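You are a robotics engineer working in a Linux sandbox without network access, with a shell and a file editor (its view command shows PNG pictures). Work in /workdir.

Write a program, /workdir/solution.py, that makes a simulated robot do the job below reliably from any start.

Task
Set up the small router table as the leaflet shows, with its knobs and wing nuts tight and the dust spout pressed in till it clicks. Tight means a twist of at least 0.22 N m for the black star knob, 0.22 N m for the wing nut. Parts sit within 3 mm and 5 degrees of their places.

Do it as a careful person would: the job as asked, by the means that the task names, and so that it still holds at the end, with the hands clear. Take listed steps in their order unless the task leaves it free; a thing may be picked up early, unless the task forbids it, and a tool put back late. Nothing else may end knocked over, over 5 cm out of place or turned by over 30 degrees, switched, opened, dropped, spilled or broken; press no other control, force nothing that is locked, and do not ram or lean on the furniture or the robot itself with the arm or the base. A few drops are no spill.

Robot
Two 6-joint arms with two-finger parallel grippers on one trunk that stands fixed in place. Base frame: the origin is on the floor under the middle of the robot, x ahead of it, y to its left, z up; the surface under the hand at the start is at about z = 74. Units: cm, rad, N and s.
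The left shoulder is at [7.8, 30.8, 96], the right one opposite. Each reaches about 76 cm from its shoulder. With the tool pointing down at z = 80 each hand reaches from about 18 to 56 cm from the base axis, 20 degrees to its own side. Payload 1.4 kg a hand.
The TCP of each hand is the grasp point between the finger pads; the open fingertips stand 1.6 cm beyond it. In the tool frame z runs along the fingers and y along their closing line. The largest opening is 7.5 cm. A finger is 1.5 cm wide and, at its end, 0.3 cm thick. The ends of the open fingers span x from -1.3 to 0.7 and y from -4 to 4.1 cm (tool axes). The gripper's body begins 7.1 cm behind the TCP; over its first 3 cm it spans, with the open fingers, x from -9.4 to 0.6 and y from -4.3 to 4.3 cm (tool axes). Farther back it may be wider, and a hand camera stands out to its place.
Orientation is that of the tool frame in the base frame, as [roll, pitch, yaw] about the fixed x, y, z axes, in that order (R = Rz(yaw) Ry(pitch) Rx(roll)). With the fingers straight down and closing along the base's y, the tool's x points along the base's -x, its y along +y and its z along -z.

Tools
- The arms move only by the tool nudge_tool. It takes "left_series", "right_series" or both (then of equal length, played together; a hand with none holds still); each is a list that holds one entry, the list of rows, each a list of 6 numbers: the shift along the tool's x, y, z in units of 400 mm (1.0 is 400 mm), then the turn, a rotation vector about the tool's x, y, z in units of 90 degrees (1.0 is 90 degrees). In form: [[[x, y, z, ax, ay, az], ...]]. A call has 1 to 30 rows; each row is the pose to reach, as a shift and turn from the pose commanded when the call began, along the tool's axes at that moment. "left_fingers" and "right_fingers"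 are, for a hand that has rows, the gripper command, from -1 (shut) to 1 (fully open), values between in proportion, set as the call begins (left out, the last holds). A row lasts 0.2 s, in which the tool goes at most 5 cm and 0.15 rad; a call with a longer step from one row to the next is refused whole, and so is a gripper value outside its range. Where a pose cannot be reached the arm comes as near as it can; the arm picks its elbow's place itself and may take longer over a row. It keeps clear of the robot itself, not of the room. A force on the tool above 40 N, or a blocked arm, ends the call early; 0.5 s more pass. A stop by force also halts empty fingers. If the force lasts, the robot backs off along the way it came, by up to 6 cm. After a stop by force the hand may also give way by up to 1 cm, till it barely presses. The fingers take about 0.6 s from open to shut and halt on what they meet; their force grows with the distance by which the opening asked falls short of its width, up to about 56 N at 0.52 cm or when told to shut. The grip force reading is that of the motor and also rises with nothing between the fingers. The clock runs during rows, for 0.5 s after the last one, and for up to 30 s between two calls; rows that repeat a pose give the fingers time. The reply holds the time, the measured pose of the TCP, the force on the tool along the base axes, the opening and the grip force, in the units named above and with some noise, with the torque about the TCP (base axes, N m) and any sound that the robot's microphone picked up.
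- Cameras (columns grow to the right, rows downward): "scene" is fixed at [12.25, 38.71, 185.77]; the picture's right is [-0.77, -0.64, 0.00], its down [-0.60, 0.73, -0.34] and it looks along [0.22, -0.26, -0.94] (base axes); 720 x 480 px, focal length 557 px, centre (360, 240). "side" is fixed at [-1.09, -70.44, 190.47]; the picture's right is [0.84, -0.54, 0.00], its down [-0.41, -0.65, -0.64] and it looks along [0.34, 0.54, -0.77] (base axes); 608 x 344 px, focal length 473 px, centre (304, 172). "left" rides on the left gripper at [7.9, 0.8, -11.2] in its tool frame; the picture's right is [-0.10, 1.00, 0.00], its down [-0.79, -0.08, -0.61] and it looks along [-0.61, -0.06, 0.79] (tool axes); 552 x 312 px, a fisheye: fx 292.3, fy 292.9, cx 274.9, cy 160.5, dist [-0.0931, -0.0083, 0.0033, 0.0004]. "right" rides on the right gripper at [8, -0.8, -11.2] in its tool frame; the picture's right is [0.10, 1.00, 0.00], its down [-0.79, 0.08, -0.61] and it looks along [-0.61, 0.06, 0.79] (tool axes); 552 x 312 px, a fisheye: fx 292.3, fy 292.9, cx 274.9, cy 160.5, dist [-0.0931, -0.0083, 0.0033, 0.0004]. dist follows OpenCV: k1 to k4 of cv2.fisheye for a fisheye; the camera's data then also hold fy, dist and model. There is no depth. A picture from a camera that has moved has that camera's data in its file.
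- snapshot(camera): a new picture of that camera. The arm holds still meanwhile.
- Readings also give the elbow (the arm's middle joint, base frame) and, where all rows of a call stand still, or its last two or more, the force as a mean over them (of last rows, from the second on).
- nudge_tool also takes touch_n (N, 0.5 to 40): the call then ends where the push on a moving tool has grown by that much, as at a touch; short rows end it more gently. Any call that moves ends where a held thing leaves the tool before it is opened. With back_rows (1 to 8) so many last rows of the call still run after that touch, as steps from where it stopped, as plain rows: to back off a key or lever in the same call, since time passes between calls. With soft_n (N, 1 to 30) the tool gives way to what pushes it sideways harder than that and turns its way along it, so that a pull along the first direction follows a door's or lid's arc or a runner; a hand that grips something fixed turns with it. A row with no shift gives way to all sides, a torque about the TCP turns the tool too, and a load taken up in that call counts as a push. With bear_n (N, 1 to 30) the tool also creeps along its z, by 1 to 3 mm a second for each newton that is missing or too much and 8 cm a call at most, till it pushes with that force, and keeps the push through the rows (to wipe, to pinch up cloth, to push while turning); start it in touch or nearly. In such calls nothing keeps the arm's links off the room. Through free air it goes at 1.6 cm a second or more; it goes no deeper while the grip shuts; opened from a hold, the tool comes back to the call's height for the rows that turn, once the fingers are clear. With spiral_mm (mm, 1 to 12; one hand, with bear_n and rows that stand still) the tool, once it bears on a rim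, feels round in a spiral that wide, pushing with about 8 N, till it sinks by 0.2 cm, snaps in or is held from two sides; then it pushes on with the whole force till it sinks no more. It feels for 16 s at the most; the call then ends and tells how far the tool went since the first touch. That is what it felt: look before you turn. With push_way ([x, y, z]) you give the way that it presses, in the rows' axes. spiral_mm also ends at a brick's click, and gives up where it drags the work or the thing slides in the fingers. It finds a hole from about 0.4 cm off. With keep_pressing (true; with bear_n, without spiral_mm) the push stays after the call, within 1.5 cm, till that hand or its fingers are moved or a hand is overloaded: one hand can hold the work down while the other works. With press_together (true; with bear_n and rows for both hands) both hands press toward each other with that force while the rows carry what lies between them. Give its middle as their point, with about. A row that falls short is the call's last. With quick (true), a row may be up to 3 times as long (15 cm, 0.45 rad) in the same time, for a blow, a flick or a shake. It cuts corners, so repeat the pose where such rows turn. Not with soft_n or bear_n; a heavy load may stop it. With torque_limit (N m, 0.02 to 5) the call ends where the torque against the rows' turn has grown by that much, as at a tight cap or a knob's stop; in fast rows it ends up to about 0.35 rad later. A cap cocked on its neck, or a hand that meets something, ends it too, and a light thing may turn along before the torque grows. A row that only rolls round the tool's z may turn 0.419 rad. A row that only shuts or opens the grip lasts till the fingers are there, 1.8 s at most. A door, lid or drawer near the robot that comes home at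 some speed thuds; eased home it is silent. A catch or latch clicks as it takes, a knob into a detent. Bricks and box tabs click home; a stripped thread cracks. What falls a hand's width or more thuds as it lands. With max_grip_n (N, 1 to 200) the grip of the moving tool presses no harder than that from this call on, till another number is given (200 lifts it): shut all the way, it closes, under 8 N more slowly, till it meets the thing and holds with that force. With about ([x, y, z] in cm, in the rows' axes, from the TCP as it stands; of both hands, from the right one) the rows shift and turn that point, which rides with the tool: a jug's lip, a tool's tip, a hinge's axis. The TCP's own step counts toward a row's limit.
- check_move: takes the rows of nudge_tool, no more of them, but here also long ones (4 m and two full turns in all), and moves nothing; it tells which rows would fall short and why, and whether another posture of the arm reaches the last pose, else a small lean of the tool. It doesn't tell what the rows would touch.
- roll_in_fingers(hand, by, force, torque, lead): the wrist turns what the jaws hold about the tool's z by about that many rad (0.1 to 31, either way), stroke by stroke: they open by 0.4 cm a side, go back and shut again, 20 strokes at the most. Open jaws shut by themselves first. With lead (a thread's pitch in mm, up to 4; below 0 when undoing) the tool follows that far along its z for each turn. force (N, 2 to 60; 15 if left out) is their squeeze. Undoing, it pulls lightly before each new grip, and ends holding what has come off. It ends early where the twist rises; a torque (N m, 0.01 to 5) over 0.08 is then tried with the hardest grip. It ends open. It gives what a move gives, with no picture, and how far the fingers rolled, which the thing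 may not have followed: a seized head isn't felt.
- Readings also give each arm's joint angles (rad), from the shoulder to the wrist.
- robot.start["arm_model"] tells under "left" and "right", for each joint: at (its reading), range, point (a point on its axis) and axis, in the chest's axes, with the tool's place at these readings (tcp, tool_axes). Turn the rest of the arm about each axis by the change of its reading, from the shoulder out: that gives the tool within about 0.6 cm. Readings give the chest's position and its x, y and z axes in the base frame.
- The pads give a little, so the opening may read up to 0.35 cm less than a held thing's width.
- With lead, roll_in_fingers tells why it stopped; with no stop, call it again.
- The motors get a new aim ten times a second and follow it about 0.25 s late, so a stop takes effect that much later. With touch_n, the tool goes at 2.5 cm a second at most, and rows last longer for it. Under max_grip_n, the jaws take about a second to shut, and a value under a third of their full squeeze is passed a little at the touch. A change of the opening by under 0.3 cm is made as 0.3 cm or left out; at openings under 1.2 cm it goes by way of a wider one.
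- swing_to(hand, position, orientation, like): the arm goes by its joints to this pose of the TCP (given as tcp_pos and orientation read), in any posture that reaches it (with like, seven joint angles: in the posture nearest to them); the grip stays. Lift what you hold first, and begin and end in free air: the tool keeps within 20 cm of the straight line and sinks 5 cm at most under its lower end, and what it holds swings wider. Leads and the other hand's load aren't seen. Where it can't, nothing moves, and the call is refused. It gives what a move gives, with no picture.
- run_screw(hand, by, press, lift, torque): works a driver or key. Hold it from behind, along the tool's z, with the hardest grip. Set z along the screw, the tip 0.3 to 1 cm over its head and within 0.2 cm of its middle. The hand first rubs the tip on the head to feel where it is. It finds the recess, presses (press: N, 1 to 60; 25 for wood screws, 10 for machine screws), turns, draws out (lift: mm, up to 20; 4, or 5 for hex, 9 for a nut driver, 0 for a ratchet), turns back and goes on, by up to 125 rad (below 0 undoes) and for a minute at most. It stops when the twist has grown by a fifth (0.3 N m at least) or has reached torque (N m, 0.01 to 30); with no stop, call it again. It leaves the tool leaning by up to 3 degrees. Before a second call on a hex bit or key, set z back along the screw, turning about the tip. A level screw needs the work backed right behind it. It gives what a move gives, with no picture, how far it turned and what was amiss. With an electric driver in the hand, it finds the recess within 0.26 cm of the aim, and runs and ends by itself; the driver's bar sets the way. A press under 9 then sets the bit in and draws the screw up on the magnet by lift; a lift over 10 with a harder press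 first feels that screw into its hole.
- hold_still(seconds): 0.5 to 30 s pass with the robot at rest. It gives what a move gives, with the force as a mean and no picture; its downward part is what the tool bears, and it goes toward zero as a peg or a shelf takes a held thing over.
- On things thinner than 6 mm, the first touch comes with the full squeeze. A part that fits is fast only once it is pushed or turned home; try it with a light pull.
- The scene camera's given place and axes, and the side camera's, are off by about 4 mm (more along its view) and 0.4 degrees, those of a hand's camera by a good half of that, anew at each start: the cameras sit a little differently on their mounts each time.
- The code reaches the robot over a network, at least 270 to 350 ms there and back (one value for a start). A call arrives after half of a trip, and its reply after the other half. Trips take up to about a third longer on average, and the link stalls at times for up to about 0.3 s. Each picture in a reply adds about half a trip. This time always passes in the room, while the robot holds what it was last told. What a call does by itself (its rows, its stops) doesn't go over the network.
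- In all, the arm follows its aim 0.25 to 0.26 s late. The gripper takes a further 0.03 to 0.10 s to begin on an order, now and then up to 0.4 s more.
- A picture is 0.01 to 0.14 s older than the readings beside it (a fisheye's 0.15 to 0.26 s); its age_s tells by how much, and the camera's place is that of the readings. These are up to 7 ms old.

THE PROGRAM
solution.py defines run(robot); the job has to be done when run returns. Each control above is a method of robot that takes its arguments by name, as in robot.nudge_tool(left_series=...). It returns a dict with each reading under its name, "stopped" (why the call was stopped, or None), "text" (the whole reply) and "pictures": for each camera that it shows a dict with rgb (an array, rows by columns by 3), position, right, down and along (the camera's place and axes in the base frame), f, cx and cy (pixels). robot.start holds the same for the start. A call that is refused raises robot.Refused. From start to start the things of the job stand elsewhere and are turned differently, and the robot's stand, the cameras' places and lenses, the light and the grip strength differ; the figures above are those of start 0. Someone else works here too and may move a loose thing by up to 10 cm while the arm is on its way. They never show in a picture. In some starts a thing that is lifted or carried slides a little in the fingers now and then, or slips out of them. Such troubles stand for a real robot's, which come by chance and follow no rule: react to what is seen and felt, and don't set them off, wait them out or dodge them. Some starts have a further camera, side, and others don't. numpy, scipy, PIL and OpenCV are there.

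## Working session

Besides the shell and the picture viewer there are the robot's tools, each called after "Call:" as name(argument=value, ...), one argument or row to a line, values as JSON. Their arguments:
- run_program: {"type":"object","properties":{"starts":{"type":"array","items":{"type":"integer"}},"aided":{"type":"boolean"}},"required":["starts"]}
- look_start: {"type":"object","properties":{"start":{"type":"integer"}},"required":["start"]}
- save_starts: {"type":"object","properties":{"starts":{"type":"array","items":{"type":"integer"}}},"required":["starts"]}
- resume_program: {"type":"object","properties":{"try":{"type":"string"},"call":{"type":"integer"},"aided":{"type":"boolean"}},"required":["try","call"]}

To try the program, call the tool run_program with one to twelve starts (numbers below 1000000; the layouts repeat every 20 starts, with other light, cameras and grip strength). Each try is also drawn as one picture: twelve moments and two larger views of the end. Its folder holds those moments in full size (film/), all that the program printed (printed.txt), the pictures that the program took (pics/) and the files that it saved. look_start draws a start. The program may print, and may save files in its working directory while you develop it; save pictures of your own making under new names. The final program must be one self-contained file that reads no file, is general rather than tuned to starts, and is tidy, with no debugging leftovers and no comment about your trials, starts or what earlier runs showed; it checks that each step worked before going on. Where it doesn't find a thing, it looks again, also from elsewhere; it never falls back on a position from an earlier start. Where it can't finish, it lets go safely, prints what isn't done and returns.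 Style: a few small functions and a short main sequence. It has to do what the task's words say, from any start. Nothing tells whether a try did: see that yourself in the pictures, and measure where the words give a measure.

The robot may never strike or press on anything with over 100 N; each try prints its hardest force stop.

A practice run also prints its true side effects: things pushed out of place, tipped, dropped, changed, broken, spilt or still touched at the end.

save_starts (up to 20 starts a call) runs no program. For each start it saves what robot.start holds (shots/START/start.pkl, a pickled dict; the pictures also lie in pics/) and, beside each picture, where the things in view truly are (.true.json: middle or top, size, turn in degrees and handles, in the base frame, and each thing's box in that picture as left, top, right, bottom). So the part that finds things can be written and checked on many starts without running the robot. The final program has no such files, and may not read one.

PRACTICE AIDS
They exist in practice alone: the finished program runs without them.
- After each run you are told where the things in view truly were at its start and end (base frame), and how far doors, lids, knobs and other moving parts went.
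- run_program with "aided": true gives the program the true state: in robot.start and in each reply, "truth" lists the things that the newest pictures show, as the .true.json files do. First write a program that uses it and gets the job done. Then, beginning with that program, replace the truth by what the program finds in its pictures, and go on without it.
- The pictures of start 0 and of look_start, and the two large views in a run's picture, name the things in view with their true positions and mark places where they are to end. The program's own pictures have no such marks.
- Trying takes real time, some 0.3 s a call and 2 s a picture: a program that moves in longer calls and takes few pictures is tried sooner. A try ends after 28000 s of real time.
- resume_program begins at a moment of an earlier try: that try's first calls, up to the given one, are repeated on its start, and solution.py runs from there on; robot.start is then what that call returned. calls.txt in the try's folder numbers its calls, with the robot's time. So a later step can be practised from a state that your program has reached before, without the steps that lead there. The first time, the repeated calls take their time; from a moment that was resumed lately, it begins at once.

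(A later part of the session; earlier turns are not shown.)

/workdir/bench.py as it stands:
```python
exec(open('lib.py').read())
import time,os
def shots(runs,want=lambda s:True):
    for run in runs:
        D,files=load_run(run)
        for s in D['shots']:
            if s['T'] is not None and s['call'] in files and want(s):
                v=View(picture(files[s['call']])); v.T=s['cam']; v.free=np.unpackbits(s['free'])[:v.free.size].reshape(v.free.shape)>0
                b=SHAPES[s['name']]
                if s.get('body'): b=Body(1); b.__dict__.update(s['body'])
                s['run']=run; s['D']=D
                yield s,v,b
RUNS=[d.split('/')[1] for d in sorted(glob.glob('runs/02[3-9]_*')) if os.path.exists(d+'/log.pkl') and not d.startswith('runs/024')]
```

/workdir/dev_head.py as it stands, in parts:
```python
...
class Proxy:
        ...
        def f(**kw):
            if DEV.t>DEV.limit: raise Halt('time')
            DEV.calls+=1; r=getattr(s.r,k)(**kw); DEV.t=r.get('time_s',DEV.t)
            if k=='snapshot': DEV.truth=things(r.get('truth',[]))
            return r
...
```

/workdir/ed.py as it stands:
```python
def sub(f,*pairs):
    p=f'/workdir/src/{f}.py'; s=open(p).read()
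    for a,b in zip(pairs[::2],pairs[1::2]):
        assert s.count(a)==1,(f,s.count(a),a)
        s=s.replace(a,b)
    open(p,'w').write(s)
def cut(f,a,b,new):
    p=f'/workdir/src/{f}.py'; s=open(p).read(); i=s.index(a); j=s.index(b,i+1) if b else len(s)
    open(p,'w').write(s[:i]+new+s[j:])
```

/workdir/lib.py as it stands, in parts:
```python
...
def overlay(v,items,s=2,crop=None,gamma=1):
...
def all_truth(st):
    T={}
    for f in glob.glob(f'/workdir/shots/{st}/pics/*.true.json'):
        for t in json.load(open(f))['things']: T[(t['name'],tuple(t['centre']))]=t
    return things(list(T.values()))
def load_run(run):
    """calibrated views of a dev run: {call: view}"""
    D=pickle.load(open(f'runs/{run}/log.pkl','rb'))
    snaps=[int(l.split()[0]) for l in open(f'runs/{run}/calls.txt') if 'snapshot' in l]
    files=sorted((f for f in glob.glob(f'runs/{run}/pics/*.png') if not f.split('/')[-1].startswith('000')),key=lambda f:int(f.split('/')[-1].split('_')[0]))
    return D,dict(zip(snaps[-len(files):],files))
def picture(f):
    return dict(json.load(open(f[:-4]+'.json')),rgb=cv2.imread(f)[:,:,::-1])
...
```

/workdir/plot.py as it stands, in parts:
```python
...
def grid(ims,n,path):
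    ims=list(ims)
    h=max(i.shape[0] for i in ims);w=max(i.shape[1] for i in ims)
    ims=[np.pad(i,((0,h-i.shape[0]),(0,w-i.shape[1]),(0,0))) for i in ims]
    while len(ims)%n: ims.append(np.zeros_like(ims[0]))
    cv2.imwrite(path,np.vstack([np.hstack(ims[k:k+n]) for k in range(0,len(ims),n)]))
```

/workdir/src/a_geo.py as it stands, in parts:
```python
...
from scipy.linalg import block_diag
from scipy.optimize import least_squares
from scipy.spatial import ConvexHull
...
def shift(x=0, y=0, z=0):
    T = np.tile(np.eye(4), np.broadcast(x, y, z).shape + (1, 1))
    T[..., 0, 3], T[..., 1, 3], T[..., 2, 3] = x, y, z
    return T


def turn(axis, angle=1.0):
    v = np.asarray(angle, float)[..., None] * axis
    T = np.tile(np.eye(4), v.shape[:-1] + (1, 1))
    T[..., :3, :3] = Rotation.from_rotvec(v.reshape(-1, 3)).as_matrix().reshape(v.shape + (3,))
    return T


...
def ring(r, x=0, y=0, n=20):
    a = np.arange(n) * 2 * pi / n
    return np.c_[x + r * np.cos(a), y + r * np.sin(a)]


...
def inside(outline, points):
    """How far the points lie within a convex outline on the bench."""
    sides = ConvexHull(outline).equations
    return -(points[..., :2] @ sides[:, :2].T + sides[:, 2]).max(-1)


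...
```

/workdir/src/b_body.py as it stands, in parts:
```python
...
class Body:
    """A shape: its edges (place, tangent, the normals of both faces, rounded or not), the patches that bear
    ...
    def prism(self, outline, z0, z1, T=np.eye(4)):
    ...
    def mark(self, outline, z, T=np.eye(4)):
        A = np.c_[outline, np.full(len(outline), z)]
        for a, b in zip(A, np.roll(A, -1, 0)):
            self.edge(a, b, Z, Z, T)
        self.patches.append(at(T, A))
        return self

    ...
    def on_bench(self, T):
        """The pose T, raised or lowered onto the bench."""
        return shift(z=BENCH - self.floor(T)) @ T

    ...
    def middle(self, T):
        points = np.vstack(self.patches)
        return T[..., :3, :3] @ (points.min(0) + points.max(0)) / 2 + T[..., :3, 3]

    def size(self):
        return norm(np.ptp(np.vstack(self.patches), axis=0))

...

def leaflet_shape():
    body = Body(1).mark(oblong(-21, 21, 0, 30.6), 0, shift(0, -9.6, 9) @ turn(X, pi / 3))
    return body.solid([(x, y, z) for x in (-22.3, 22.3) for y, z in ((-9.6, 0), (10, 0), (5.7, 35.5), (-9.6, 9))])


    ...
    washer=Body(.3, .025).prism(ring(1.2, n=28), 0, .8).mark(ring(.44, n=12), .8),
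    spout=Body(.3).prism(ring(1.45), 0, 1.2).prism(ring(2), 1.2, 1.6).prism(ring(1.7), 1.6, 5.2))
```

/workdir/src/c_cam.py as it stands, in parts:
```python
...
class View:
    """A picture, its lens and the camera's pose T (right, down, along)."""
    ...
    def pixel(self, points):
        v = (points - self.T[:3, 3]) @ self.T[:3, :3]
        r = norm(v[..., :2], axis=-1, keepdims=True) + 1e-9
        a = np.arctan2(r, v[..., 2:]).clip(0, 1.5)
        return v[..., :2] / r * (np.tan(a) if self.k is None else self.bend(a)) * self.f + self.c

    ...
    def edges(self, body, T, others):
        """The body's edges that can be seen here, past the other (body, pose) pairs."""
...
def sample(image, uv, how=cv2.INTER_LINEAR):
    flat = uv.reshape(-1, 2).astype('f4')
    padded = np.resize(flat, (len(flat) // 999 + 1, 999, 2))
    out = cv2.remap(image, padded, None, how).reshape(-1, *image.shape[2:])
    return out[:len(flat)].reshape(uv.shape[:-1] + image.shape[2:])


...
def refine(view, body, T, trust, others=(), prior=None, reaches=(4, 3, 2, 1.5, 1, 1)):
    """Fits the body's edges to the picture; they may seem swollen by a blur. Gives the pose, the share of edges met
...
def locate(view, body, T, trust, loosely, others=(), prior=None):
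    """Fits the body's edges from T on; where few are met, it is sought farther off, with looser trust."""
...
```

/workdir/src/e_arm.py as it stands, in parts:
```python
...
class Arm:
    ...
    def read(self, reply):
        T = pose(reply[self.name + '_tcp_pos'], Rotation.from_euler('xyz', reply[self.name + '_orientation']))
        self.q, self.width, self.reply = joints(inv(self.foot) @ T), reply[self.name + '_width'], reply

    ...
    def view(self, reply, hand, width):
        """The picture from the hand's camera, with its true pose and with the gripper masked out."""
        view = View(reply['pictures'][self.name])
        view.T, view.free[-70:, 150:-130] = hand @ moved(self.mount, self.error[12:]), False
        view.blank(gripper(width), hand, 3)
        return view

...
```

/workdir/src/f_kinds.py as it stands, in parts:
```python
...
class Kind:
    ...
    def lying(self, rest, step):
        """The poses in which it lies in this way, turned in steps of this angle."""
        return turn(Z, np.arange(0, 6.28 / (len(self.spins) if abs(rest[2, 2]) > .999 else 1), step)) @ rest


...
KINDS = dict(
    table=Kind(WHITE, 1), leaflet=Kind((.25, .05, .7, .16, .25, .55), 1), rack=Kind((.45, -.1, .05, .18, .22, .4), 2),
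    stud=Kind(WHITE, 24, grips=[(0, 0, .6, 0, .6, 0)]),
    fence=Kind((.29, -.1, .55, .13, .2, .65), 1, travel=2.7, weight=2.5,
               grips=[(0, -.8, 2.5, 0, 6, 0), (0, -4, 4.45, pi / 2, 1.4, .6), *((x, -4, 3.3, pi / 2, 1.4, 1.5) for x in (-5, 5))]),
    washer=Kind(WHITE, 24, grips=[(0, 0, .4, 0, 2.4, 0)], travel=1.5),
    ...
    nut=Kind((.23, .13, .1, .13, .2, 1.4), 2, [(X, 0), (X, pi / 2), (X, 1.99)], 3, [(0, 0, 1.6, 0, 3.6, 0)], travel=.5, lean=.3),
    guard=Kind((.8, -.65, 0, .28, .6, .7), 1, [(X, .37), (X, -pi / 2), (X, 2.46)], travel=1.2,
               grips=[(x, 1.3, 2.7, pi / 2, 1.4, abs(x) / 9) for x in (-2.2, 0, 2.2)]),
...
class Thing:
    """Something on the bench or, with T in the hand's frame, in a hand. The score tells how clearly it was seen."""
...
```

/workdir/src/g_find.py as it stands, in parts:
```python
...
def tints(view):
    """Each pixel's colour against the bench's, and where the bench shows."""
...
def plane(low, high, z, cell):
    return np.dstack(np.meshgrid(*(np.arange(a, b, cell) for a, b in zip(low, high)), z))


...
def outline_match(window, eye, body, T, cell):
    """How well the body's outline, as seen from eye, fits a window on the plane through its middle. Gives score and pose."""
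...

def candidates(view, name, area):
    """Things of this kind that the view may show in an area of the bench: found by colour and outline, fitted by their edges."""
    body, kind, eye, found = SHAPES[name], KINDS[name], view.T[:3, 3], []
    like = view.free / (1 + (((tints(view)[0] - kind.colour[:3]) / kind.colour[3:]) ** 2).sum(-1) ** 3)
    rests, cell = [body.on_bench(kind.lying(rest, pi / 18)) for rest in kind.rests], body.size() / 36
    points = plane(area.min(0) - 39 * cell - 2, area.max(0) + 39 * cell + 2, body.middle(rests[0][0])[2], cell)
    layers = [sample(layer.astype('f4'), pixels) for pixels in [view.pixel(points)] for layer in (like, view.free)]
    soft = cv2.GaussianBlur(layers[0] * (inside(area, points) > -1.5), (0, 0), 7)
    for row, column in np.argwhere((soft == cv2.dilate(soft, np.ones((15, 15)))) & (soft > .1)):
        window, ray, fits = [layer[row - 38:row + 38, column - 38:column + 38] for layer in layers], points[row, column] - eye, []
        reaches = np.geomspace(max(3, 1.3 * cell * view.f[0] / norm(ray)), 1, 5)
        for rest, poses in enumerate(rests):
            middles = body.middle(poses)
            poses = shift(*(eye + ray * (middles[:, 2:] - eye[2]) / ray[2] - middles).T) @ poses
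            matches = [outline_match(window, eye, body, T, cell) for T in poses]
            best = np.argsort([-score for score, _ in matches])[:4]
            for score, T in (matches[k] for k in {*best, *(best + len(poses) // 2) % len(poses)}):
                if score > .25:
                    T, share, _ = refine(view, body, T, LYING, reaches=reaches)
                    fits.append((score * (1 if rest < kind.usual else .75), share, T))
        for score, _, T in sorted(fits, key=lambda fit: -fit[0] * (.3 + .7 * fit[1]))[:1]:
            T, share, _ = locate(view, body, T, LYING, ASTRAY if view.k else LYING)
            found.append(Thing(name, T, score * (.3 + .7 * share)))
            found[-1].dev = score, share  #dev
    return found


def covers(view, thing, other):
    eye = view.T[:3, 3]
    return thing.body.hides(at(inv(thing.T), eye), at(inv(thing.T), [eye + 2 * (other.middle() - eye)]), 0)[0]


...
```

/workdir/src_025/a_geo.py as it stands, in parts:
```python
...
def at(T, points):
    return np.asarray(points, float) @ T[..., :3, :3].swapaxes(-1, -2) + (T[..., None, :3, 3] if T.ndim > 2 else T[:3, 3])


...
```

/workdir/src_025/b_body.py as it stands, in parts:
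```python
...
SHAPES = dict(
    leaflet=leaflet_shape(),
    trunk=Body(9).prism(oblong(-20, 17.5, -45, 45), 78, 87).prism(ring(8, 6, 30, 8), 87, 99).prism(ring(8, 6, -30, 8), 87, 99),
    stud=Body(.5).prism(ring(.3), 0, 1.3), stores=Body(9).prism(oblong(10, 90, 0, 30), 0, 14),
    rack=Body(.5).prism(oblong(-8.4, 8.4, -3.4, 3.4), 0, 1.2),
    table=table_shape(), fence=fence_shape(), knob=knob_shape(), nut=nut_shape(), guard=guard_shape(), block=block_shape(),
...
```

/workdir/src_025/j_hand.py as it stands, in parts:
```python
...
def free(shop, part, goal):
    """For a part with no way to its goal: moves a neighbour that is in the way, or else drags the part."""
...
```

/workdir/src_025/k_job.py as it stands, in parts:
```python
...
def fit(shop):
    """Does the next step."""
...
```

View /workdir/view/a.png

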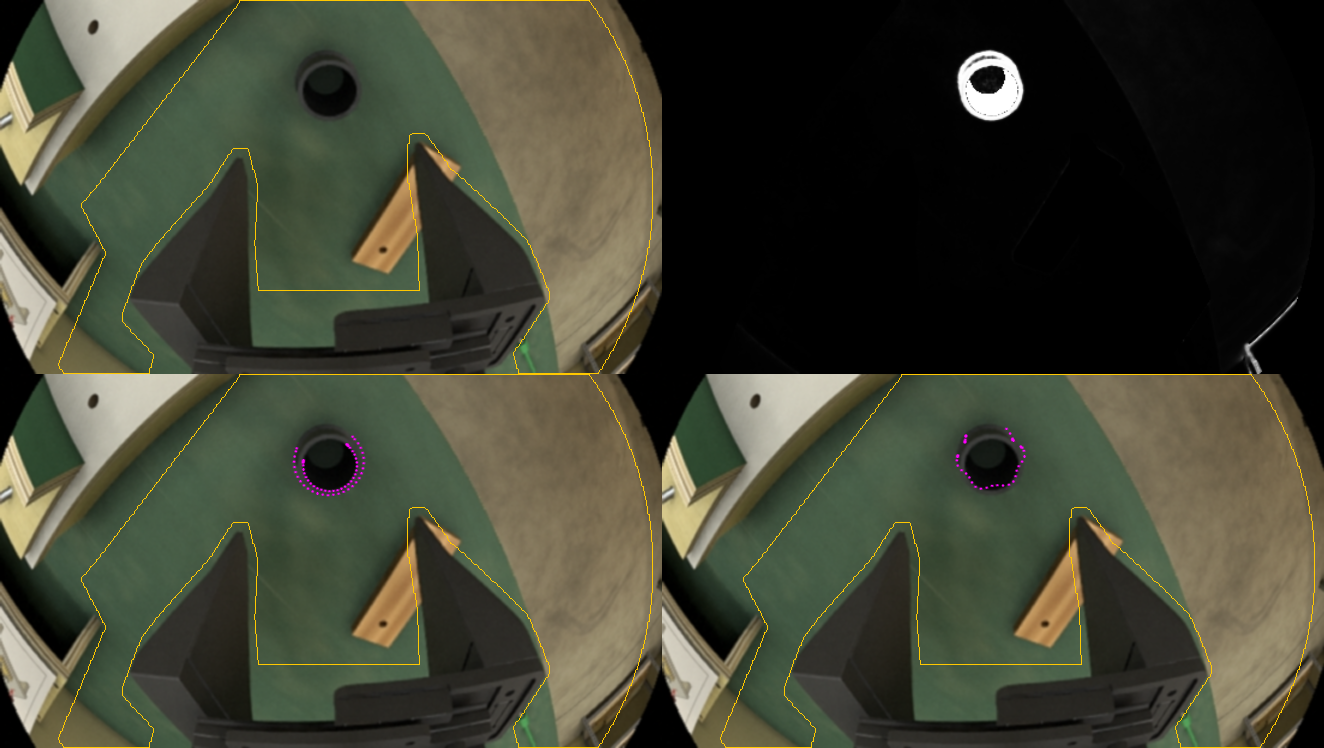

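View /workdir/view/b.png

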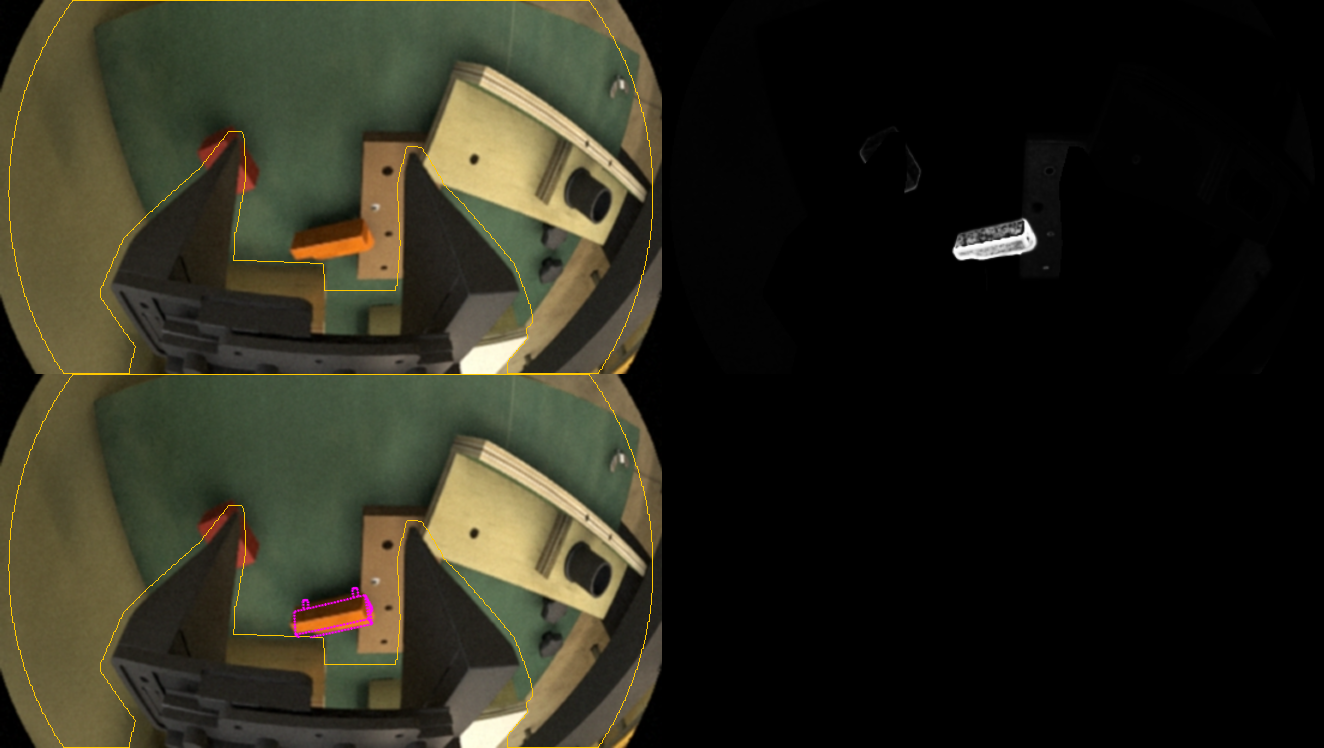

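```bash
cd /workdir && python3 - <<'EOF'
from ed import *
sub('b_body', """    spout=Body(.3).prism(ring(1.45), 0, 1.2).prism(ring(2), 1.2, 1.6).prism(ring(1.7), 1.6, 5.2))""",
"""    spout=spout_shape())""",
"""def leaflet_shape():""", """def spout_shape():
    body = Body(.3).prism(ring(1.45), 0, 1.2).prism(ring(2), 1.2, 1.6).prism(ring(1.7), 1.6, 5.2)
    return body.mark(ring(1.5), 5.2).mark(ring(1.25), 0, turn(X, pi))


def leaflet_shape():""")
sub('a_geo', "from scipy.optimize", "from scipy.ndimage import binary_fill_holes\nfrom scipy.optimize")
sub('g_find', """        reaches = np.geomspace""", """        window[0] = np.maximum(window[0], binary_fill_holes(window[0] > .5) * window[1])
        reaches = np.geomspace""")
sub('f_kinds', "[(X, .37), (X, -pi / 2), (X, 2.46)]", "[(X, .37), (X, .1), (X, -pi / 2), (X, 2.46)]")
EOF
python3 t28.py 025_start10 150 spout knob; cp view/sv.png view/a.png;  python3 t28.py 025_start18 189 guard;  python3 t28.py 025_start18 197 guard; python3 t28.py 025_start1 151 guard; cp view/sv.png view/b.png
export OMP_NUM_THREADS=1; (python3 t27.py hand 023_start1 025_start0 025_start1 025_start10 > /tmp/h1.txt &  python3 t27.py hand 025_start18 025_start3 025_start4 025_start7 025_start8 > /tmp/h2.txt; wait); cat /tmp/h1.txt /tmp/h2.txt
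```

```text
truth [37.7, 51.1, 76.6] 46.0 0
colour [[ 0.03  0.15  0.22]
 [ 0.03  0.12  0.18]
 [-1.01 -0.6  -0.2 ]] [ 0.22  0.18 -0.6   0.12  0.15  0.65]
spout [37.19 51.58 76.23] 0.66 [0.88 0.65] tilt 1.0 yaw 10.0
knob [37.21 51.74 75.16] 0.46 [0.86 0.34] tilt 0.0 yaw 10.0
truth [53.5, -5.8, 76.1] -158.0 7
colour [[-0.02  0.74  0.81]
 [-1.01 -0.72 -0.01]
 [-0.9  -0.63  0.32]] [ 0.8  -0.65  0.    0.28  0.6   0.7 ]
guard [52.65 -4.53 75.28] 0.36 [0.66 0.34] tilt 21.0 yaw -162.0
truth [53.5, -5.8, 76.1] -158.0 7
colour [[ 0.01  0.81  0.87]
 [-1.14 -0.85  0.  ]
 [-0.58  0.01  0.2 ]] [ 0.8  -0.65  0.    0.28  0.6   0.7 ]
guard [53.23 -5.3  75.29] 0.36 [0.69 0.32] tilt 21.0 yaw 20.0
truth [37.5, -5.2, 75.3] 0.0 21
colour [[ 0.34  0.57  0.7 ]
 [-0.4  -0.07  0.  ]
 [-0.29  0.3   0.45]] [ 0.8  -0.65  0.    0.28  0.6   0.7 ]
guard [37.78 -5.71 75.35] 0.25 [0.29 0.81] tilt 22.0 yaw -1.0
023_start1 37: feat 0.83/0.94 fenc 0.78/0.92  3s
023_start1 65: wash 0.79/0.89 knob 0.59/0.51 FALSE-nut 0.32  3s
023_start1 92: wash 0.77/0.87 nut 0.74/0.64  2s
023_start1 109: wash 0.75/0.91  1s
023_start1 228: knob 0.77/0.51 knob 0.65/0.53  3s
023_start1 320: bloc 0.87/1.00 nut 0.79/0.65 knob 0.78/0.55  3s
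023_start1 340: guar 0.84/0.80 nut 0.75/0.84 knob 0.76/0.51  3s
023_start1 357: guar 0.85/0.79 nut 0.76/0.83 knob 0.77/0.46  3s
023_start1 372: guar 0.84/0.81 nut 0.76/0.86 knob 0.77/0.49  3s
023_start1 458: spou 0.83/0.52 FALSE-fenc 0.37  4s
023_start1 463: spou 0.82/0.51 FALSE-fenc 0.36  4s
023_start1 468: spou 0.77/0.46 FALSE-fenc 0.34  4s
023_start1 473: spou 0.83/0.52 FALSE-fenc 0.33  4s
025_start0 38: rise 0.91/1.00  1s
025_start0 63: feat 0.86/0.86 FALSE-nut 0.29  1s
025_start0 111: nut 0.86/0.69 bloc 0.63/0.94 wash 0.65/0.82 knob 0.78/0.60  3s
025_start0 132: nut 0.86/0.69 FALSE-fenc 0.26  2s
025_start0 154: nut 0.84/0.65 fenc 0.49/0.34 ANG180T1  2s
025_start0 174: nut 0.82/0.65 FALSE-fenc 0.26  2s
025_start0 194: wash 0.77/0.80 nut 0.81/0.70 nut 0.83/0.64 bloc 0.44/1.00 FALSE-spou 0.29  4s
025_start0 211: nut 0.86/0.79 wash 0.76/0.84 nut 0.77/0.73 bloc 0.45/1.00  4s
025_start1 37: rise 0.86/0.91 feat 0.63/0.89  1s
025_start1 75: feat 0.87/0.73  1s
025_start1 88: feat 0.85/0.87 spou 0.79/0.70 FALSE-nut 0.28  2s
025_start1 116: nut 0.88/0.85 wash 0.76/0.81  2s
025_start1 133: nut 0.85/0.77  2s
025_start1 151: bloc 0.76/0.91 nut 0.74/0.60 wash 0.50/0.76  MISS-guard 3s
025_start1 243: bloc 0.92/1.00 knob 0.75/0.57 guar 0.59/0.68 FALSE-nut 0.42 FALSE-rise 0.30  3s
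025_start1 296: bloc 0.89/1.00  1s
025_start10 37: fenc 0.66/0.94 rise 0.40/0.95  3s
025_start10 82: spou 0.76/0.53 FALSE-feat 0.26  2s
025_start10 90: spou 0.76/0.62  1s
025_start10 100: spou 0.78/0.67 FALSE-feat 0.26  2s
025_start10 108: spou 0.77/0.65  1s
025_start10 129: spou 0.78/0.70 knob 0.75/0.59 wash 0.55/0.83 FALSE-nut 0.38 guar 0.47/0.70  5s
025_start10 150: spou 0.88/0.65 rise 0.64/0.85  2s
025_start10 170: wash 0.74/0.84 spou 0.79/0.67 knob 0.73/0.49 guar 0.61/0.59 wash 0.36/0.94 FALSE-rise 0.31  5s
025_start10 190: wash 0.92/0.95 wash 0.79/0.92 spou 0.89/0.59 knob 0.73/0.68 guar 0.47/0.86 ANG4T4  5s
025_start10 236: spou 0.80/0.60 rise 0.50/0.97  2s
Counter({'ok': 80, 'false': 16, 'bad': 2, 'miss': 1})
025_start18 37: fenc 0.72/0.95 rise 0.62/0.97 FALSE-nut 0.36  4s
025_start18 42: fenc 0.70/0.95 rise 0.68/0.94 FALSE-nut 0.37  5s
025_start18 47: fenc 0.70/0.95 rise 0.66/0.85 FALSE-nut 0.37  4s
025_start18 52: fenc 0.72/0.95 rise 0.67/0.89 FALSE-nut 0.36  4s
025_start18 63: rise 0.81/0.76 fenc 0.70/0.88 spou 0.58/0.62  5s
025_start18 91: spou 0.75/0.57 feat 0.37/0.54 ANG14T8  1s
025_start18 111: wash 0.82/0.81 spou 0.80/0.74 knob 0.80/0.62 nut 0.42/0.76 FALSE-nut 0.28  4s
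025_start18 131: spou 0.90/0.56  1s
025_start18 181: knob 0.80/0.63 fenc 0.57/0.85 ANG22T0 nut 0.58/0.63 FALSE-nut 0.27  5s
025_start18 183: nut 0.80/0.73 FALSE-spou 0.36 knob 0.49/0.34 ANG16T16 FALSE-nut 0.26  MISS-fence 7s
025_start18 185: nut 0.81/0.73 fenc 0.70/0.69 ANG22T2  6s
025_start18 187: fenc 0.59/0.45 ANG25T2 FALSE-nut 0.30  3s
025_start18 189: fenc 0.66/0.81 ANG22T1 FALSE-rise 0.45 guar 0.66/0.36 ANG15T14  3s
025_start18 191: bloc 0.73/0.96  2s
025_start18 193: nut 0.85/0.71 FALSE-knob 0.46 knob 0.73/0.34 ANG12T12 FALSE-nut 0.29  5s
025_start18 195: nut 0.86/0.83  3s
025_start18 197: guar 0.69/0.35 ANG178T14  1s
025_start18 199: bloc 0.87/0.95  1s
025_start18 204: nut 0.73/0.77 knob 0.81/0.40 FALSE-nut 0.34 FALSE-spou 0.27  4s
025_start18 206: nut 0.88/0.65 knob 0.67/0.56 knob 0.60/0.52 FALSE-rise 0.32 FALSE-nut 0.26  5s
025_start18 208: FALSE-nut 0.31 guar 0.48/0.35 ANG175T15  2s
025_start18 211:  0s
025_start18 213: wash 0.91/0.84  1s
025_start18 215:  0s
025_start18 218:  1s
025_start18 221:  0s
025_start18 224: wash 0.84/0.78  2s
025_start18 226:  0s
025_start18 229:  0s
025_start18 231:  0s
025_start18 234:  1s
025_start18 236:  0s
025_start18 239:  0s
025_start18 241:  0s
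025_start3 39: fenc 0.67/0.93 feat 0.74/0.64 FALSE-nut 0.33  6s
025_start4 38: feat 0.87/0.83 fenc 0.67/0.93  5s
025_start4 64: wash 0.89/0.82  3s
025_start4 84: wash 0.91/0.88 nut 0.84/0.76 nut 0.84/0.74 bloc 0.56/0.88 knob 0.52/0.67  4s
025_start4 100: guar 0.88/0.82 nut 0.84/0.69 bloc 0.68/0.93 FALSE-nut 0.37  3s
025_start4 116: bloc 0.90/0.93 guar 0.86/0.85 wash 0.78/0.95 nut 0.86/0.74 knob 0.69/0.59  3s
025_start4 146: bloc 0.85/0.97 wash 0.86/0.86 nut 0.85/0.85 nut 0.83/0.80 knob 0.79/0.66 knob 0.74/0.67  4s
025_start4 165: bloc 0.88/0.94 knob 0.75/0.48 wash 0.42/0.85  3s
025_start7 35: bloc 0.90/0.94  1s
025_start7 55: bloc 0.87/0.87 nut 0.88/0.79 wash 0.77/0.75 knob 0.74/0.49 knob 0.58/0.53 FALSE-rise 0.34  5s
025_start7 82: rise 0.85/0.91 feat 0.80/0.95 FALSE-nut 0.29  2s
025_start7 212: rise 0.83/0.77 feat 0.61/0.91 fenc 0.40/0.91  1s
025_start7 238: feat 0.88/0.93  0s
025_start7 258: feat 0.88/0.87  0s
025_start7 275: feat 0.86/0.72  1s
025_start7 303: nut 0.87/0.80 wash 0.83/0.84 knob 0.76/0.59 wash 0.41/0.79  3s
025_start7 325: nut 0.87/0.82 wash 0.66/0.86 knob 0.76/0.46 knob 0.43/0.62  3s
Counter({'ok': 81, 'false': 21, 'bad': 10, 'miss': 1})
```

View /workdir/view/b.png

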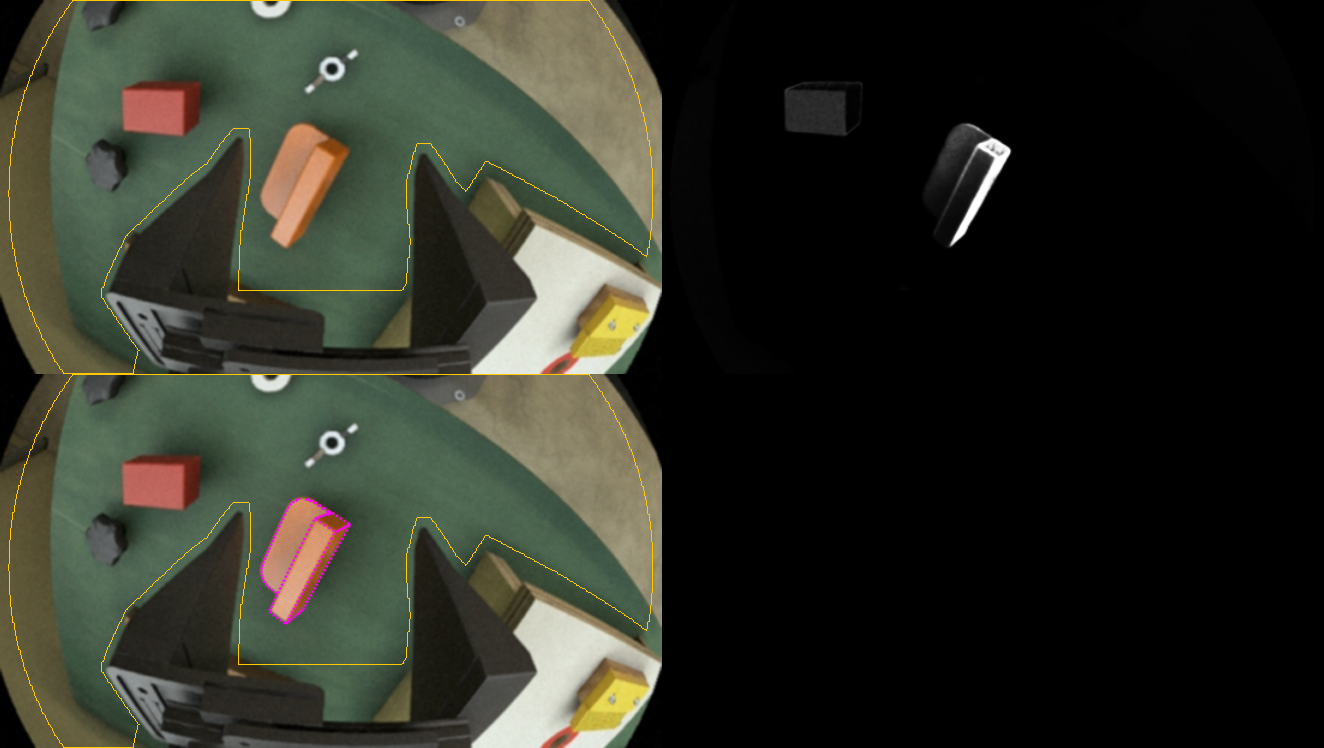

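```bash
cd /workdir && python3 - <<'EOF'
from ed import *
sub('f_kinds', "(.8, -.65, 0, .28, .6, .7)", "(.72, -.55, .05, .3, .75, .7)")
EOF
cat > t29.py <<'EOF'
exec(open('bench.py').read())
D,files=load_run('025_start18'); ims=[]
for call in (189,197,208):
    s=[s for s in D['shots'] if s['call']==call][0]
    v=View(picture(files[call])); v.T=s['cam']; v.free=np.unpackbits(s['free'])[:v.free.size].reshape(v.free.shape)>0
    t=s['truth']['guard'][0]; print(t); b=SHAPES['guard']; fits=[]
    for ax in np.arange(8)*pi/4:
        T=shift(*np.add(t['centre'],[-.7,.9,0]))@turn(Z,np.radians(t['yaw']))@turn(np.array([np.cos(ax),np.sin(ax),0]),.12)@shift(z=-1.8)
        T,share,_=locate(v,b,T,LYING,ASTRAY); fits.append((share,T))
    share,T=max(fits,key=lambda f:f[0]); print(call,[round(f[0],2) for f in fits],'up in body',T[2,:3],'pins',at(T,[[-2.5,1.3,0],[2.5,1.3,0],[-2.2,-2,1.25],[2.2,-2,1.25]])[:,2])
    ims+=[overlay(v,[],4,crop=(b.middle(T),50)),overlay(v,[(b,T)],4,crop=(b.middle(T),50))]
grid(ims[::2]+ims[1::2],3,'view/sv.png')
print(all_truth(2)['guard'])
EOF
python3 t29.py
```

```text
{'name': 'orange bit guard', 'centre': [53.5, -5.8, 76.1], 'size': [7.0, 4.0, 3.6], 'yaw': -158.0, 'tilt': 7, 'foot_top_z': [73.9, 78.4]}
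189 [np.float32(0.76), np.float32(0.75), np.float32(0.72), np.float32(0.75), np.float32(0.79), np.float32(0.73), np.float32(0.78), np.float32(0.78)] up in body [ 0.1  -0.06  0.99] pins [73.83 74.33 75.3  75.73]
{'name': 'orange bit guard', 'centre': [53.5, -5.8, 76.1], 'size': [7.0, 4.0, 3.6], 'yaw': -158.0, 'tilt': 7, 'foot_top_z': [73.9, 78.4]}
197 [np.float32(0.74), np.float32(0.76), np.float32(0.76), np.float32(0.77), np.float32(0.76), np.float32(0.7), np.float32(0.74), np.float32(0.74)] up in body [ 0.09 -0.06  0.99] pins [73.88 74.35 75.34 75.75]
{'name': 'orange bit guard', 'centre': [53.5, -5.8, 76.1], 'size': [7.0, 4.0, 3.6], 'yaw': -158.0, 'tilt': 7, 'foot_top_z': [73.9, 78.4]}
208 [np.float32(0.47), np.float32(0.48), np.float32(0.49), np.float32(0.47), np.float32(0.3), np.float32(0.54), np.float32(0.54), np.float32(0.53)] up in body [ 0.09 -0.08  0.99] pins [74.01 74.44 75.55 75.93]
[{'name': 'orange bit guard', 'centre': [53.3, -17.9, 76.1], 'size': [7.0, 4.0, 3.6], 'yaw': -151.0, 'tilt': 7, 'foot_top_z': [73.9, 78.4], 'box': [100, 178, 136, 212]}]
```

View /workdir/view/sv.png

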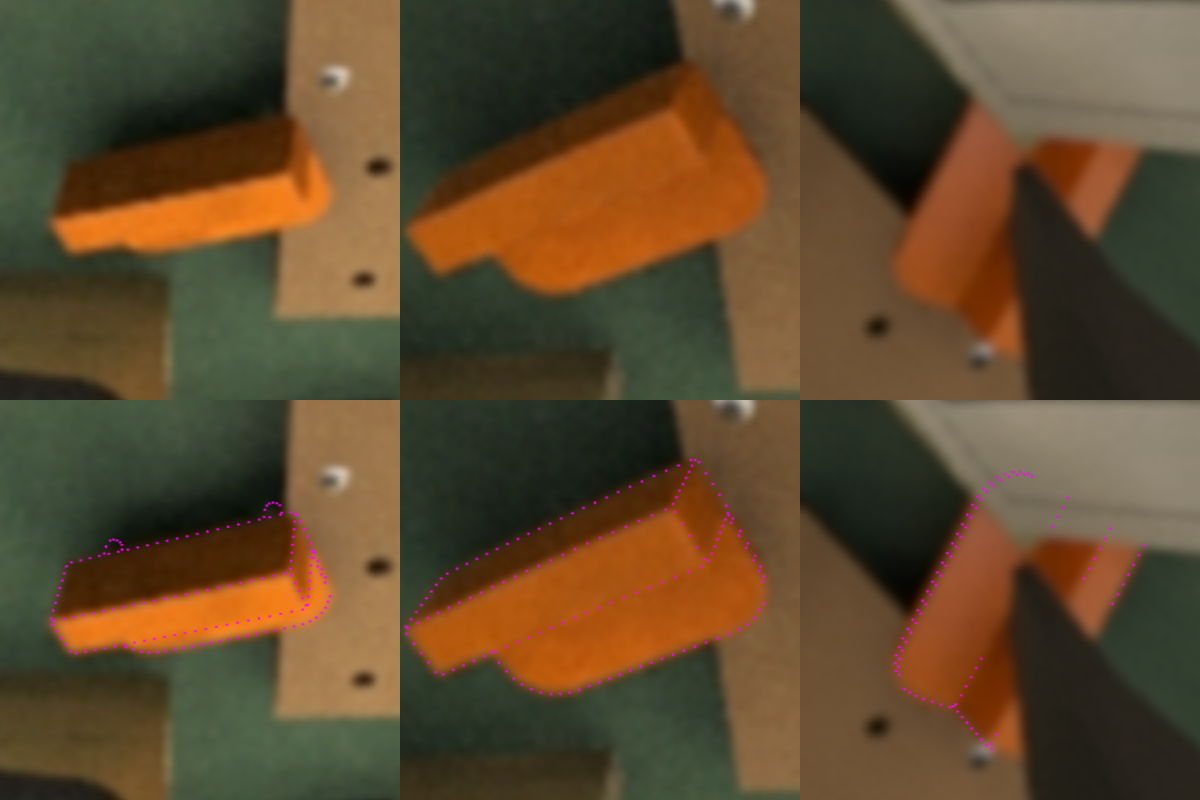

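```bash
cd /workdir && python3 - <<'EOF'
from ed import *
sub('f_kinds', "[(X, .37), (X, .1), (X, -pi / 2), (X, 2.46)]", "[(X, .37), (X, 0), (X, -pi / 2), (X, 2.46)]")
cut('g_find', "def candidates(", "def covers(", '''def rough_fits(view, body, window, ray, poses, cell):
    """The best of these poses for the blot at the end of a ray, and the best the other way round: scores, shares and poses."""
    eye, middles = view.T[:3, 3], body.middle(poses)
    poses = shift(*(eye + ray * (middles[:, 2:] - eye[2]) / ray[2] - middles).T) @ poses
    matches = [outline_match(window, eye, body, T, cell) for T in poses]
    best, reaches = np.argsort([-score for score, _ in matches])[:4], np.geomspace(max(3, 1.3 * cell * view.f[0] / norm(ray)), 1, 5)
    for half in {0, len(poses) // 2}:
        fits = [(score, *refine(view, body, T, LYING, reaches=reaches)[1::-1])
                for score, T in (matches[k] for k in (best + half) % len(poses)) if score > .25]
        yield from sorted(fits, key=merit)[-1:]


def merit(fit):
    return fit[0] * (.3 + .7 * fit[1])


def candidates(view, name, area):
    """Things of this kind that the view may show in an area of the bench: found by colour and outline, fitted by their edges."""
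    body, kind, found = SHAPES[name], KINDS[name], []
    like = view.free / (1 + (((tints(view)[0] - kind.colour[:3]) / kind.colour[3:]) ** 2).sum(-1) ** 3)
    rests, cell = [body.on_bench(kind.lying(rest, pi / 18)) for rest in kind.rests], body.size() / 36
    points = plane(area.min(0) - 39 * cell - 2, area.max(0) + 39 * cell + 2, body.middle(rests[0][0])[2], cell)
    layers = [sample(layer.astype('f4'), pixels) for pixels in [view.pixel(points)] for layer in (like, view.free)]
    soft = cv2.GaussianBlur(layers[0] * (inside(area, points) > -1.5), (0, 0), 7)
    for row, column in np.argwhere((soft == cv2.dilate(soft, np.ones((15, 15)))) & (soft > .1)):
        window, polished = [layer[row - 38:row + 38, column - 38:column + 38] for layer in layers], []
        window[0] = np.maximum(window[0], binary_fill_holes(window[0] > .5) * window[1])
        fits = [(score * (1 if rest < kind.usual else .8), share, T) for rest, poses in enumerate(rests)
                for score, share, T in rough_fits(view, body, window, points[row, column] - view.T[:3, 3], poses, cell)]
        for score, _, T in sorted(fits, key=merit, reverse=True)[:4 if view.k else 1]:
            if not polished or score > .45 and max(fit[1] for fit in polished) < .55:
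                polished.append((score, *locate(view, body, T, LYING, ASTRAY if view.k else LYING)[1::-1]))
        found += [Thing(name, fit[2], merit(fit)) for fit in sorted(polished, key=merit)[-1:]]
        if polished: found[-1].dev = max(polished, key=merit)[:2]  #dev
    return found


''')
EOF
export OMP_NUM_THREADS=1; (python3 t27.py hand 023_start1 025_start0 025_start1 025_start10 > /tmp/h1.txt &  python3 t27.py hand 025_start18 025_start3 025_start4 025_start7 025_start8 > /tmp/h2.txt; wait); cat /tmp/h1.txt /tmp/h2.txt | grep "ANG\|MISS\|FALSE-.* 0.[4-9]\|Counter\|guar"
```

```text
023_start1 340: guar 0.87/0.80 nut 0.75/0.84 knob 0.76/0.51  4s
023_start1 357: guar 0.88/0.79 nut 0.76/0.83 knob 0.75/0.53  4s
023_start1 372: guar 0.87/0.81 nut 0.76/0.86 knob 0.77/0.49  4s
025_start0 154: nut 0.84/0.65 fenc 0.49/0.34 ANG180T1  2s
025_start1 151: bloc 0.76/0.91 guar 0.67/0.81 nut 0.74/0.60 wash 0.50/0.76  4s
025_start1 243: bloc 0.92/1.00 knob 0.75/0.57 guar 0.62/0.68 FALSE-nut 0.42 FALSE-rise 0.30  5s
025_start10 129: spou 0.78/0.70 knob 0.75/0.59 wash 0.55/0.83 FALSE-nut 0.38 guar 0.43/0.70  7s
025_start10 170: wash 0.74/0.84 spou 0.79/0.67 knob 0.73/0.49 guar 0.60/0.59 wash 0.36/0.94 FALSE-rise 0.31  7s
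025_start10 190: wash 0.92/0.95 wash 0.79/0.92 spou 0.89/0.59 knob 0.73/0.68 guar 0.49/0.86 ANG4T4  8s
Counter({'ok': 81, 'false': 16, 'bad': 2})
025_start18 91: spou 0.75/0.57 feat 0.37/0.54 ANG14T8  2s
025_start18 181: knob 0.80/0.63 fenc 0.57/0.85 ANG22T0 nut 0.58/0.63 FALSE-nut 0.27  7s
025_start18 183: nut 0.80/0.73 FALSE-spou 0.36 knob 0.49/0.34 ANG16T16 FALSE-nut 0.26  MISS-fence 8s
025_start18 185: nut 0.81/0.73 fenc 0.70/0.69 ANG22T2  7s
025_start18 187: fenc 0.59/0.45 ANG25T2 FALSE-nut 0.30  3s
025_start18 189: fenc 0.66/0.81 ANG22T1 FALSE-rise 0.45 guar 0.46/0.69 ANG11T2  3s
025_start18 193: nut 0.85/0.71 FALSE-knob 0.46 knob 0.73/0.34 ANG12T12 FALSE-nut 0.34  8s
025_start18 197: guar 0.64/0.77 ANG11T1  1s
025_start18 208: FALSE-nut 0.31 guar 0.49/0.35 ANG175T15  3s
025_start4 100: guar 0.89/0.82 nut 0.84/0.69 bloc 0.68/0.93 FALSE-nut 0.37  3s
025_start4 116: bloc 0.90/0.93 guar 0.87/0.85 wash 0.78/0.95 nut 0.86/0.74 knob 0.69/0.59  5s
Counter({'ok': 81, 'false': 21, 'bad': 10, 'miss': 1})
```

```bash
cd /workdir && cat t18.py
```

```text
exec(open('lib.py').read())
import types,time
def armmask(v,arm):
    sh,el,wr,hand=(arm.foot@T for T in links(arm.q))
    cube=np.array([(x,y,z) for x in (-1,1) for y in (-1,1) for z in (-1,1)],float)
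    for T,lo,hi in ((sh,(-4,-5,-9),(4,5,30)),(el,(-8,-4,-3),(4,4,28)),(hand,(-10,-5,-26),(2,5,2)),(hand,(0,-2.5,-16),(10,2.5,-9))):
        blank(v,at(T,np.where(cube>0,hi,lo)))
ims=[]
for st in map(int,sys.argv[2:]):
    S=pickle.load(open(f'shots/{st}/start.pkl','rb')); tr=all_truth(st); t0=time.time()
    v=View(S['pictures'][sys.argv[1]])
    for h in ('left','right'): armmask(v,Arm(types.SimpleNamespace(start=S),h))
    bench=bench_outline(v); big=find(v,['table','leaflet'],bench); s=f'{st}: '
    for t in big:
        s+=f"{t.name} {t.T[:2,3]} {np.degrees(np.arctan2(t.T[1,0],t.T[0,0])):.0f} {np.array(t.dev)} "
        blank(v,at(t.T,t.body.corners[0]),0)
    print(s,'true',tr['table'][0]['centre'][:2],tr['table'][0]['yaw'])
    F=find(v,['rack']+[n for n,k in KINDS.items() if k.grips for _ in range(k.count)],bench); s='    '
    for f in F:
        if f.name=='rack': s+=f'rack {f.score:.2f} '; continue
        c=at(f.T,[0,0,HEIGHT[f.name]/2]); t=min(tr[f.name],key=lambda t:norm(c-t['centre'])); e=norm(c-t['centre'])
        ang=min(norm(between(true_pose(f.name,t)@sp,f.T)[3:]) for sp in f.kind.spins)
        s+=f"{f.name[:4]} {f.score:.2f}"+(f' FALSE{c[:2].round()}' if e>2.5 else f' ang{np.degrees(ang):.0f}' if ang>.3 else '')+' '
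    for n,ts in tr.items():
        for t in ts:
            if n in HEIGHT and not any(f.name==n and norm(at(f.T,[0,0,HEIGHT[n]/2])-t['centre'])<2.5 for f in F): s+=f" MISS {n}{'' if v.shows(np.array(t['centre'])) else '(hid)'}"
    print(s,f'{time.time()-t0:.0f}s')
    im=overlay(v,[(f.body,f.T) for f in F+big],1); cv2.polylines(im,[v.pixel(np.c_[bench,np.full(len(bench),BENCH)]).astype('i4')],True,(255,255,255)); cv2.imwrite(f'view/f{st}.png',im)
```

```bash
cd /workdir && export OMP_NUM_THREADS=1; (timeout 500 python3 t27.py scene 023_start1 025_start0 025_start1 025_start10 > /tmp/h1.txt &  timeout 500 python3 t27.py scene 025_start3 025_start4 025_start7 025_start8 025_start18 > /tmp/h2.txt; wait); cat /tmp/h1.txt /tmp/h2.txt | cut -c1-260 | awk '{k=$1; c[k]++; if (c[k]<=3 || /Counter/) print}'
```

```text
023_start1 6: wash 0.87/1.00 guar 0.90/0.95 rise 0.87/0.98 wash 0.86/0.96 feat 0.84/0.86 fenc 0.75/0.95 bloc 0.87/0.75 knob 0.75/0.90 knob 0.75/0.87 spou 0.72/0.83 nut 0.68/0.86 nut 0.63/0.94  27s
023_start1 7: guar 0.91/0.90 feat 0.77/0.94 rise 0.74/0.97 bloc 0.79/0.88 wash 0.82/0.82 wash 0.81/0.83 nut 0.73/0.91 knob 0.74/0.88 nut 0.70/0.95 knob 0.73/0.83 spou 0.64/0.65 fenc 0.49/0.90  26s
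023_start1 353: guar 0.90/0.93 rise 0.86/0.98 feat 0.84/0.86 bloc 0.86/0.72 nut 0.67/0.95 knob 0.77/0.77 spou 0.73/0.84 nut 0.65/0.86  21s
025_start0 5: rise 0.91/1.00 fenc 0.97/0.88 guar 0.90/0.92 wash 0.86/0.85 feat 0.87/0.83 bloc 0.80/0.87 spou 0.74/0.81 knob 0.72/0.79 knob 0.70/0.82 nut 0.61/0.80 nut 0.58/0.86 ANG24T24  30s
025_start0 6: guar 0.87/0.97 bloc 0.76/1.00 feat 0.83/0.88 wash 0.84/0.86 rise 0.77/0.95 wash 0.77/0.82 knob 0.72/0.84 knob 0.70/0.76 nut 0.60/0.94 fenc 0.63/0.87 nut 0.58/0.88 spou 0.62/0.57  26s
025_start0 151: guar 0.89/0.94 fenc 0.92/0.87 wash 0.86/0.87 bloc 0.82/0.89 spou 0.74/0.81 knob 0.72/0.82 knob 0.72/0.81 nut 0.62/0.81 nut 0.61/0.80  29s
025_start1 6: wash 0.87/1.00 guar 0.90/0.95 rise 0.87/0.98 wash 0.86/0.94 feat 0.84/0.85 fenc 0.75/0.95 bloc 0.88/0.73 knob 0.76/0.91 knob 0.75/0.88 nut 0.67/0.94 spou 0.72/0.83 nut 0.69/0.86  26s
025_start1 7: guar 0.91/0.90 feat 0.77/0.93 bloc 0.79/0.88 rise 0.74/0.97 wash 0.82/0.82 wash 0.81/0.83 nut 0.73/0.91 nut 0.70/0.94 knob 0.74/0.86 knob 0.72/0.83 spou 0.64/0.65 fenc 0.49/0.90  27s
025_start3 6: rise 0.90/0.92 wash 0.83/0.93 guar 0.85/0.88 fenc 0.88/0.83 wash 0.82/0.91 bloc 0.75/0.83 nut 0.71/0.84 spou 0.75/0.74 nut 0.66/0.85 feat 0.61/0.94 knob 0.62/0.82 knob 0.63/0.78  33s
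025_start3 7: guar 0.91/0.94 wash 0.83/0.88 rise 0.74/0.97 wash 0.82/0.82 feat 0.83/0.76 bloc 0.70/0.94 knob 0.71/0.89 nut 0.73/0.82 nut 0.67/0.91 knob 0.71/0.79 spou 0.61/0.72 FALSE-fenc 0.31  20s
025_start3 80: rise 0.89/0.91 wash 0.82/0.93 guar 0.84/0.89 wash 0.81/0.91 bloc 0.75/0.87 nut 0.74/0.87 nut 0.67/0.85 spou 0.73/0.72 knob 0.67/0.79 knob 0.61/0.85 feat 0.50/0.94  29s
025_start4 5: wash 0.88/1.00 guar 0.88/0.89 bloc 0.81/1.00 fenc 0.84/0.93 nut 0.78/0.92 wash 0.82/0.84 spou 0.76/0.90 rise 0.86/0.75 feat 0.83/0.74 knob 0.74/0.82 nut 0.73/0.83 knob 0.72/0.83  32s
025_start4 6: guar 0.88/0.85 rise 0.78/0.90 wash 0.82/0.84 wash 0.79/0.80 feat 0.87/0.68 bloc 0.77/0.82 fenc 0.67/0.84 knob 0.67/0.73 knob 0.71/0.62 spou 0.57/0.86 nut 0.61/0.74 nut 0.55/0.86 ANG26T24  31s
025_start7 6: fenc 0.92/0.93 wash 0.87/0.96 guar 0.89/0.92 wash 0.86/0.86 rise 0.88/0.81 feat 0.89/0.72 bloc 0.76/0.90 spou 0.72/0.86 knob 0.73/0.82 knob 0.72/0.75 nut 0.61/0.90 nut 0.56/0.72  33s
025_start7 7: bloc 0.78/1.00 rise 0.81/0.91 guar 0.87/0.80 wash 0.83/0.84 wash 0.81/0.86 feat 0.85/0.77 knob 0.65/0.93 knob 0.72/0.77 nut 0.57/0.91 nut 0.55/0.82 ANG29T24 spou 0.53/0.67  21s
025_start7 209: fenc 0.91/0.93 wash 0.87/0.95 guar 0.87/0.88 wash 0.85/0.86 feat 0.89/0.74 rise 0.83/0.77 knob 0.75/0.83 spou 0.73/0.85 knob 0.73/0.74 nut 0.62/0.90 nut 0.56/0.73  29s
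025_start18 6: wash 0.89/1.00 wash 0.88/0.91 fenc 0.79/0.94 bloc 0.79/0.92 nut 0.78/0.93 rise 0.82/0.82 nut 0.79/0.85 feat 0.86/0.73 spou 0.74/0.91 knob 0.73/0.81 knob 0.75/0.77 guar 0.64/0.82 ANG8T7  29s
025_start18 7: wash 0.85/0.93 rise 0.80/1.00 bloc 0.82/0.94 feat 0.83/0.90 nut 0.73/0.92 knob 0.67/0.91 nut 0.67/0.87 knob 0.65/0.91 spou 0.64/0.84 guar 0.59/0.75 ANG8T6 wash 0.47/0.96  21s
025_start18 39: wash 0.89/1.00 wash 0.88/0.91 fenc 0.79/0.93 nut 0.79/0.94 bloc 0.78/0.92 nut 0.79/0.87 rise 0.82/0.82 feat 0.86/0.73 spou 0.74/0.91 knob 0.74/0.82 knob 0.75/0.78 guar 0.62/0.84 ANG8T6  30s
```

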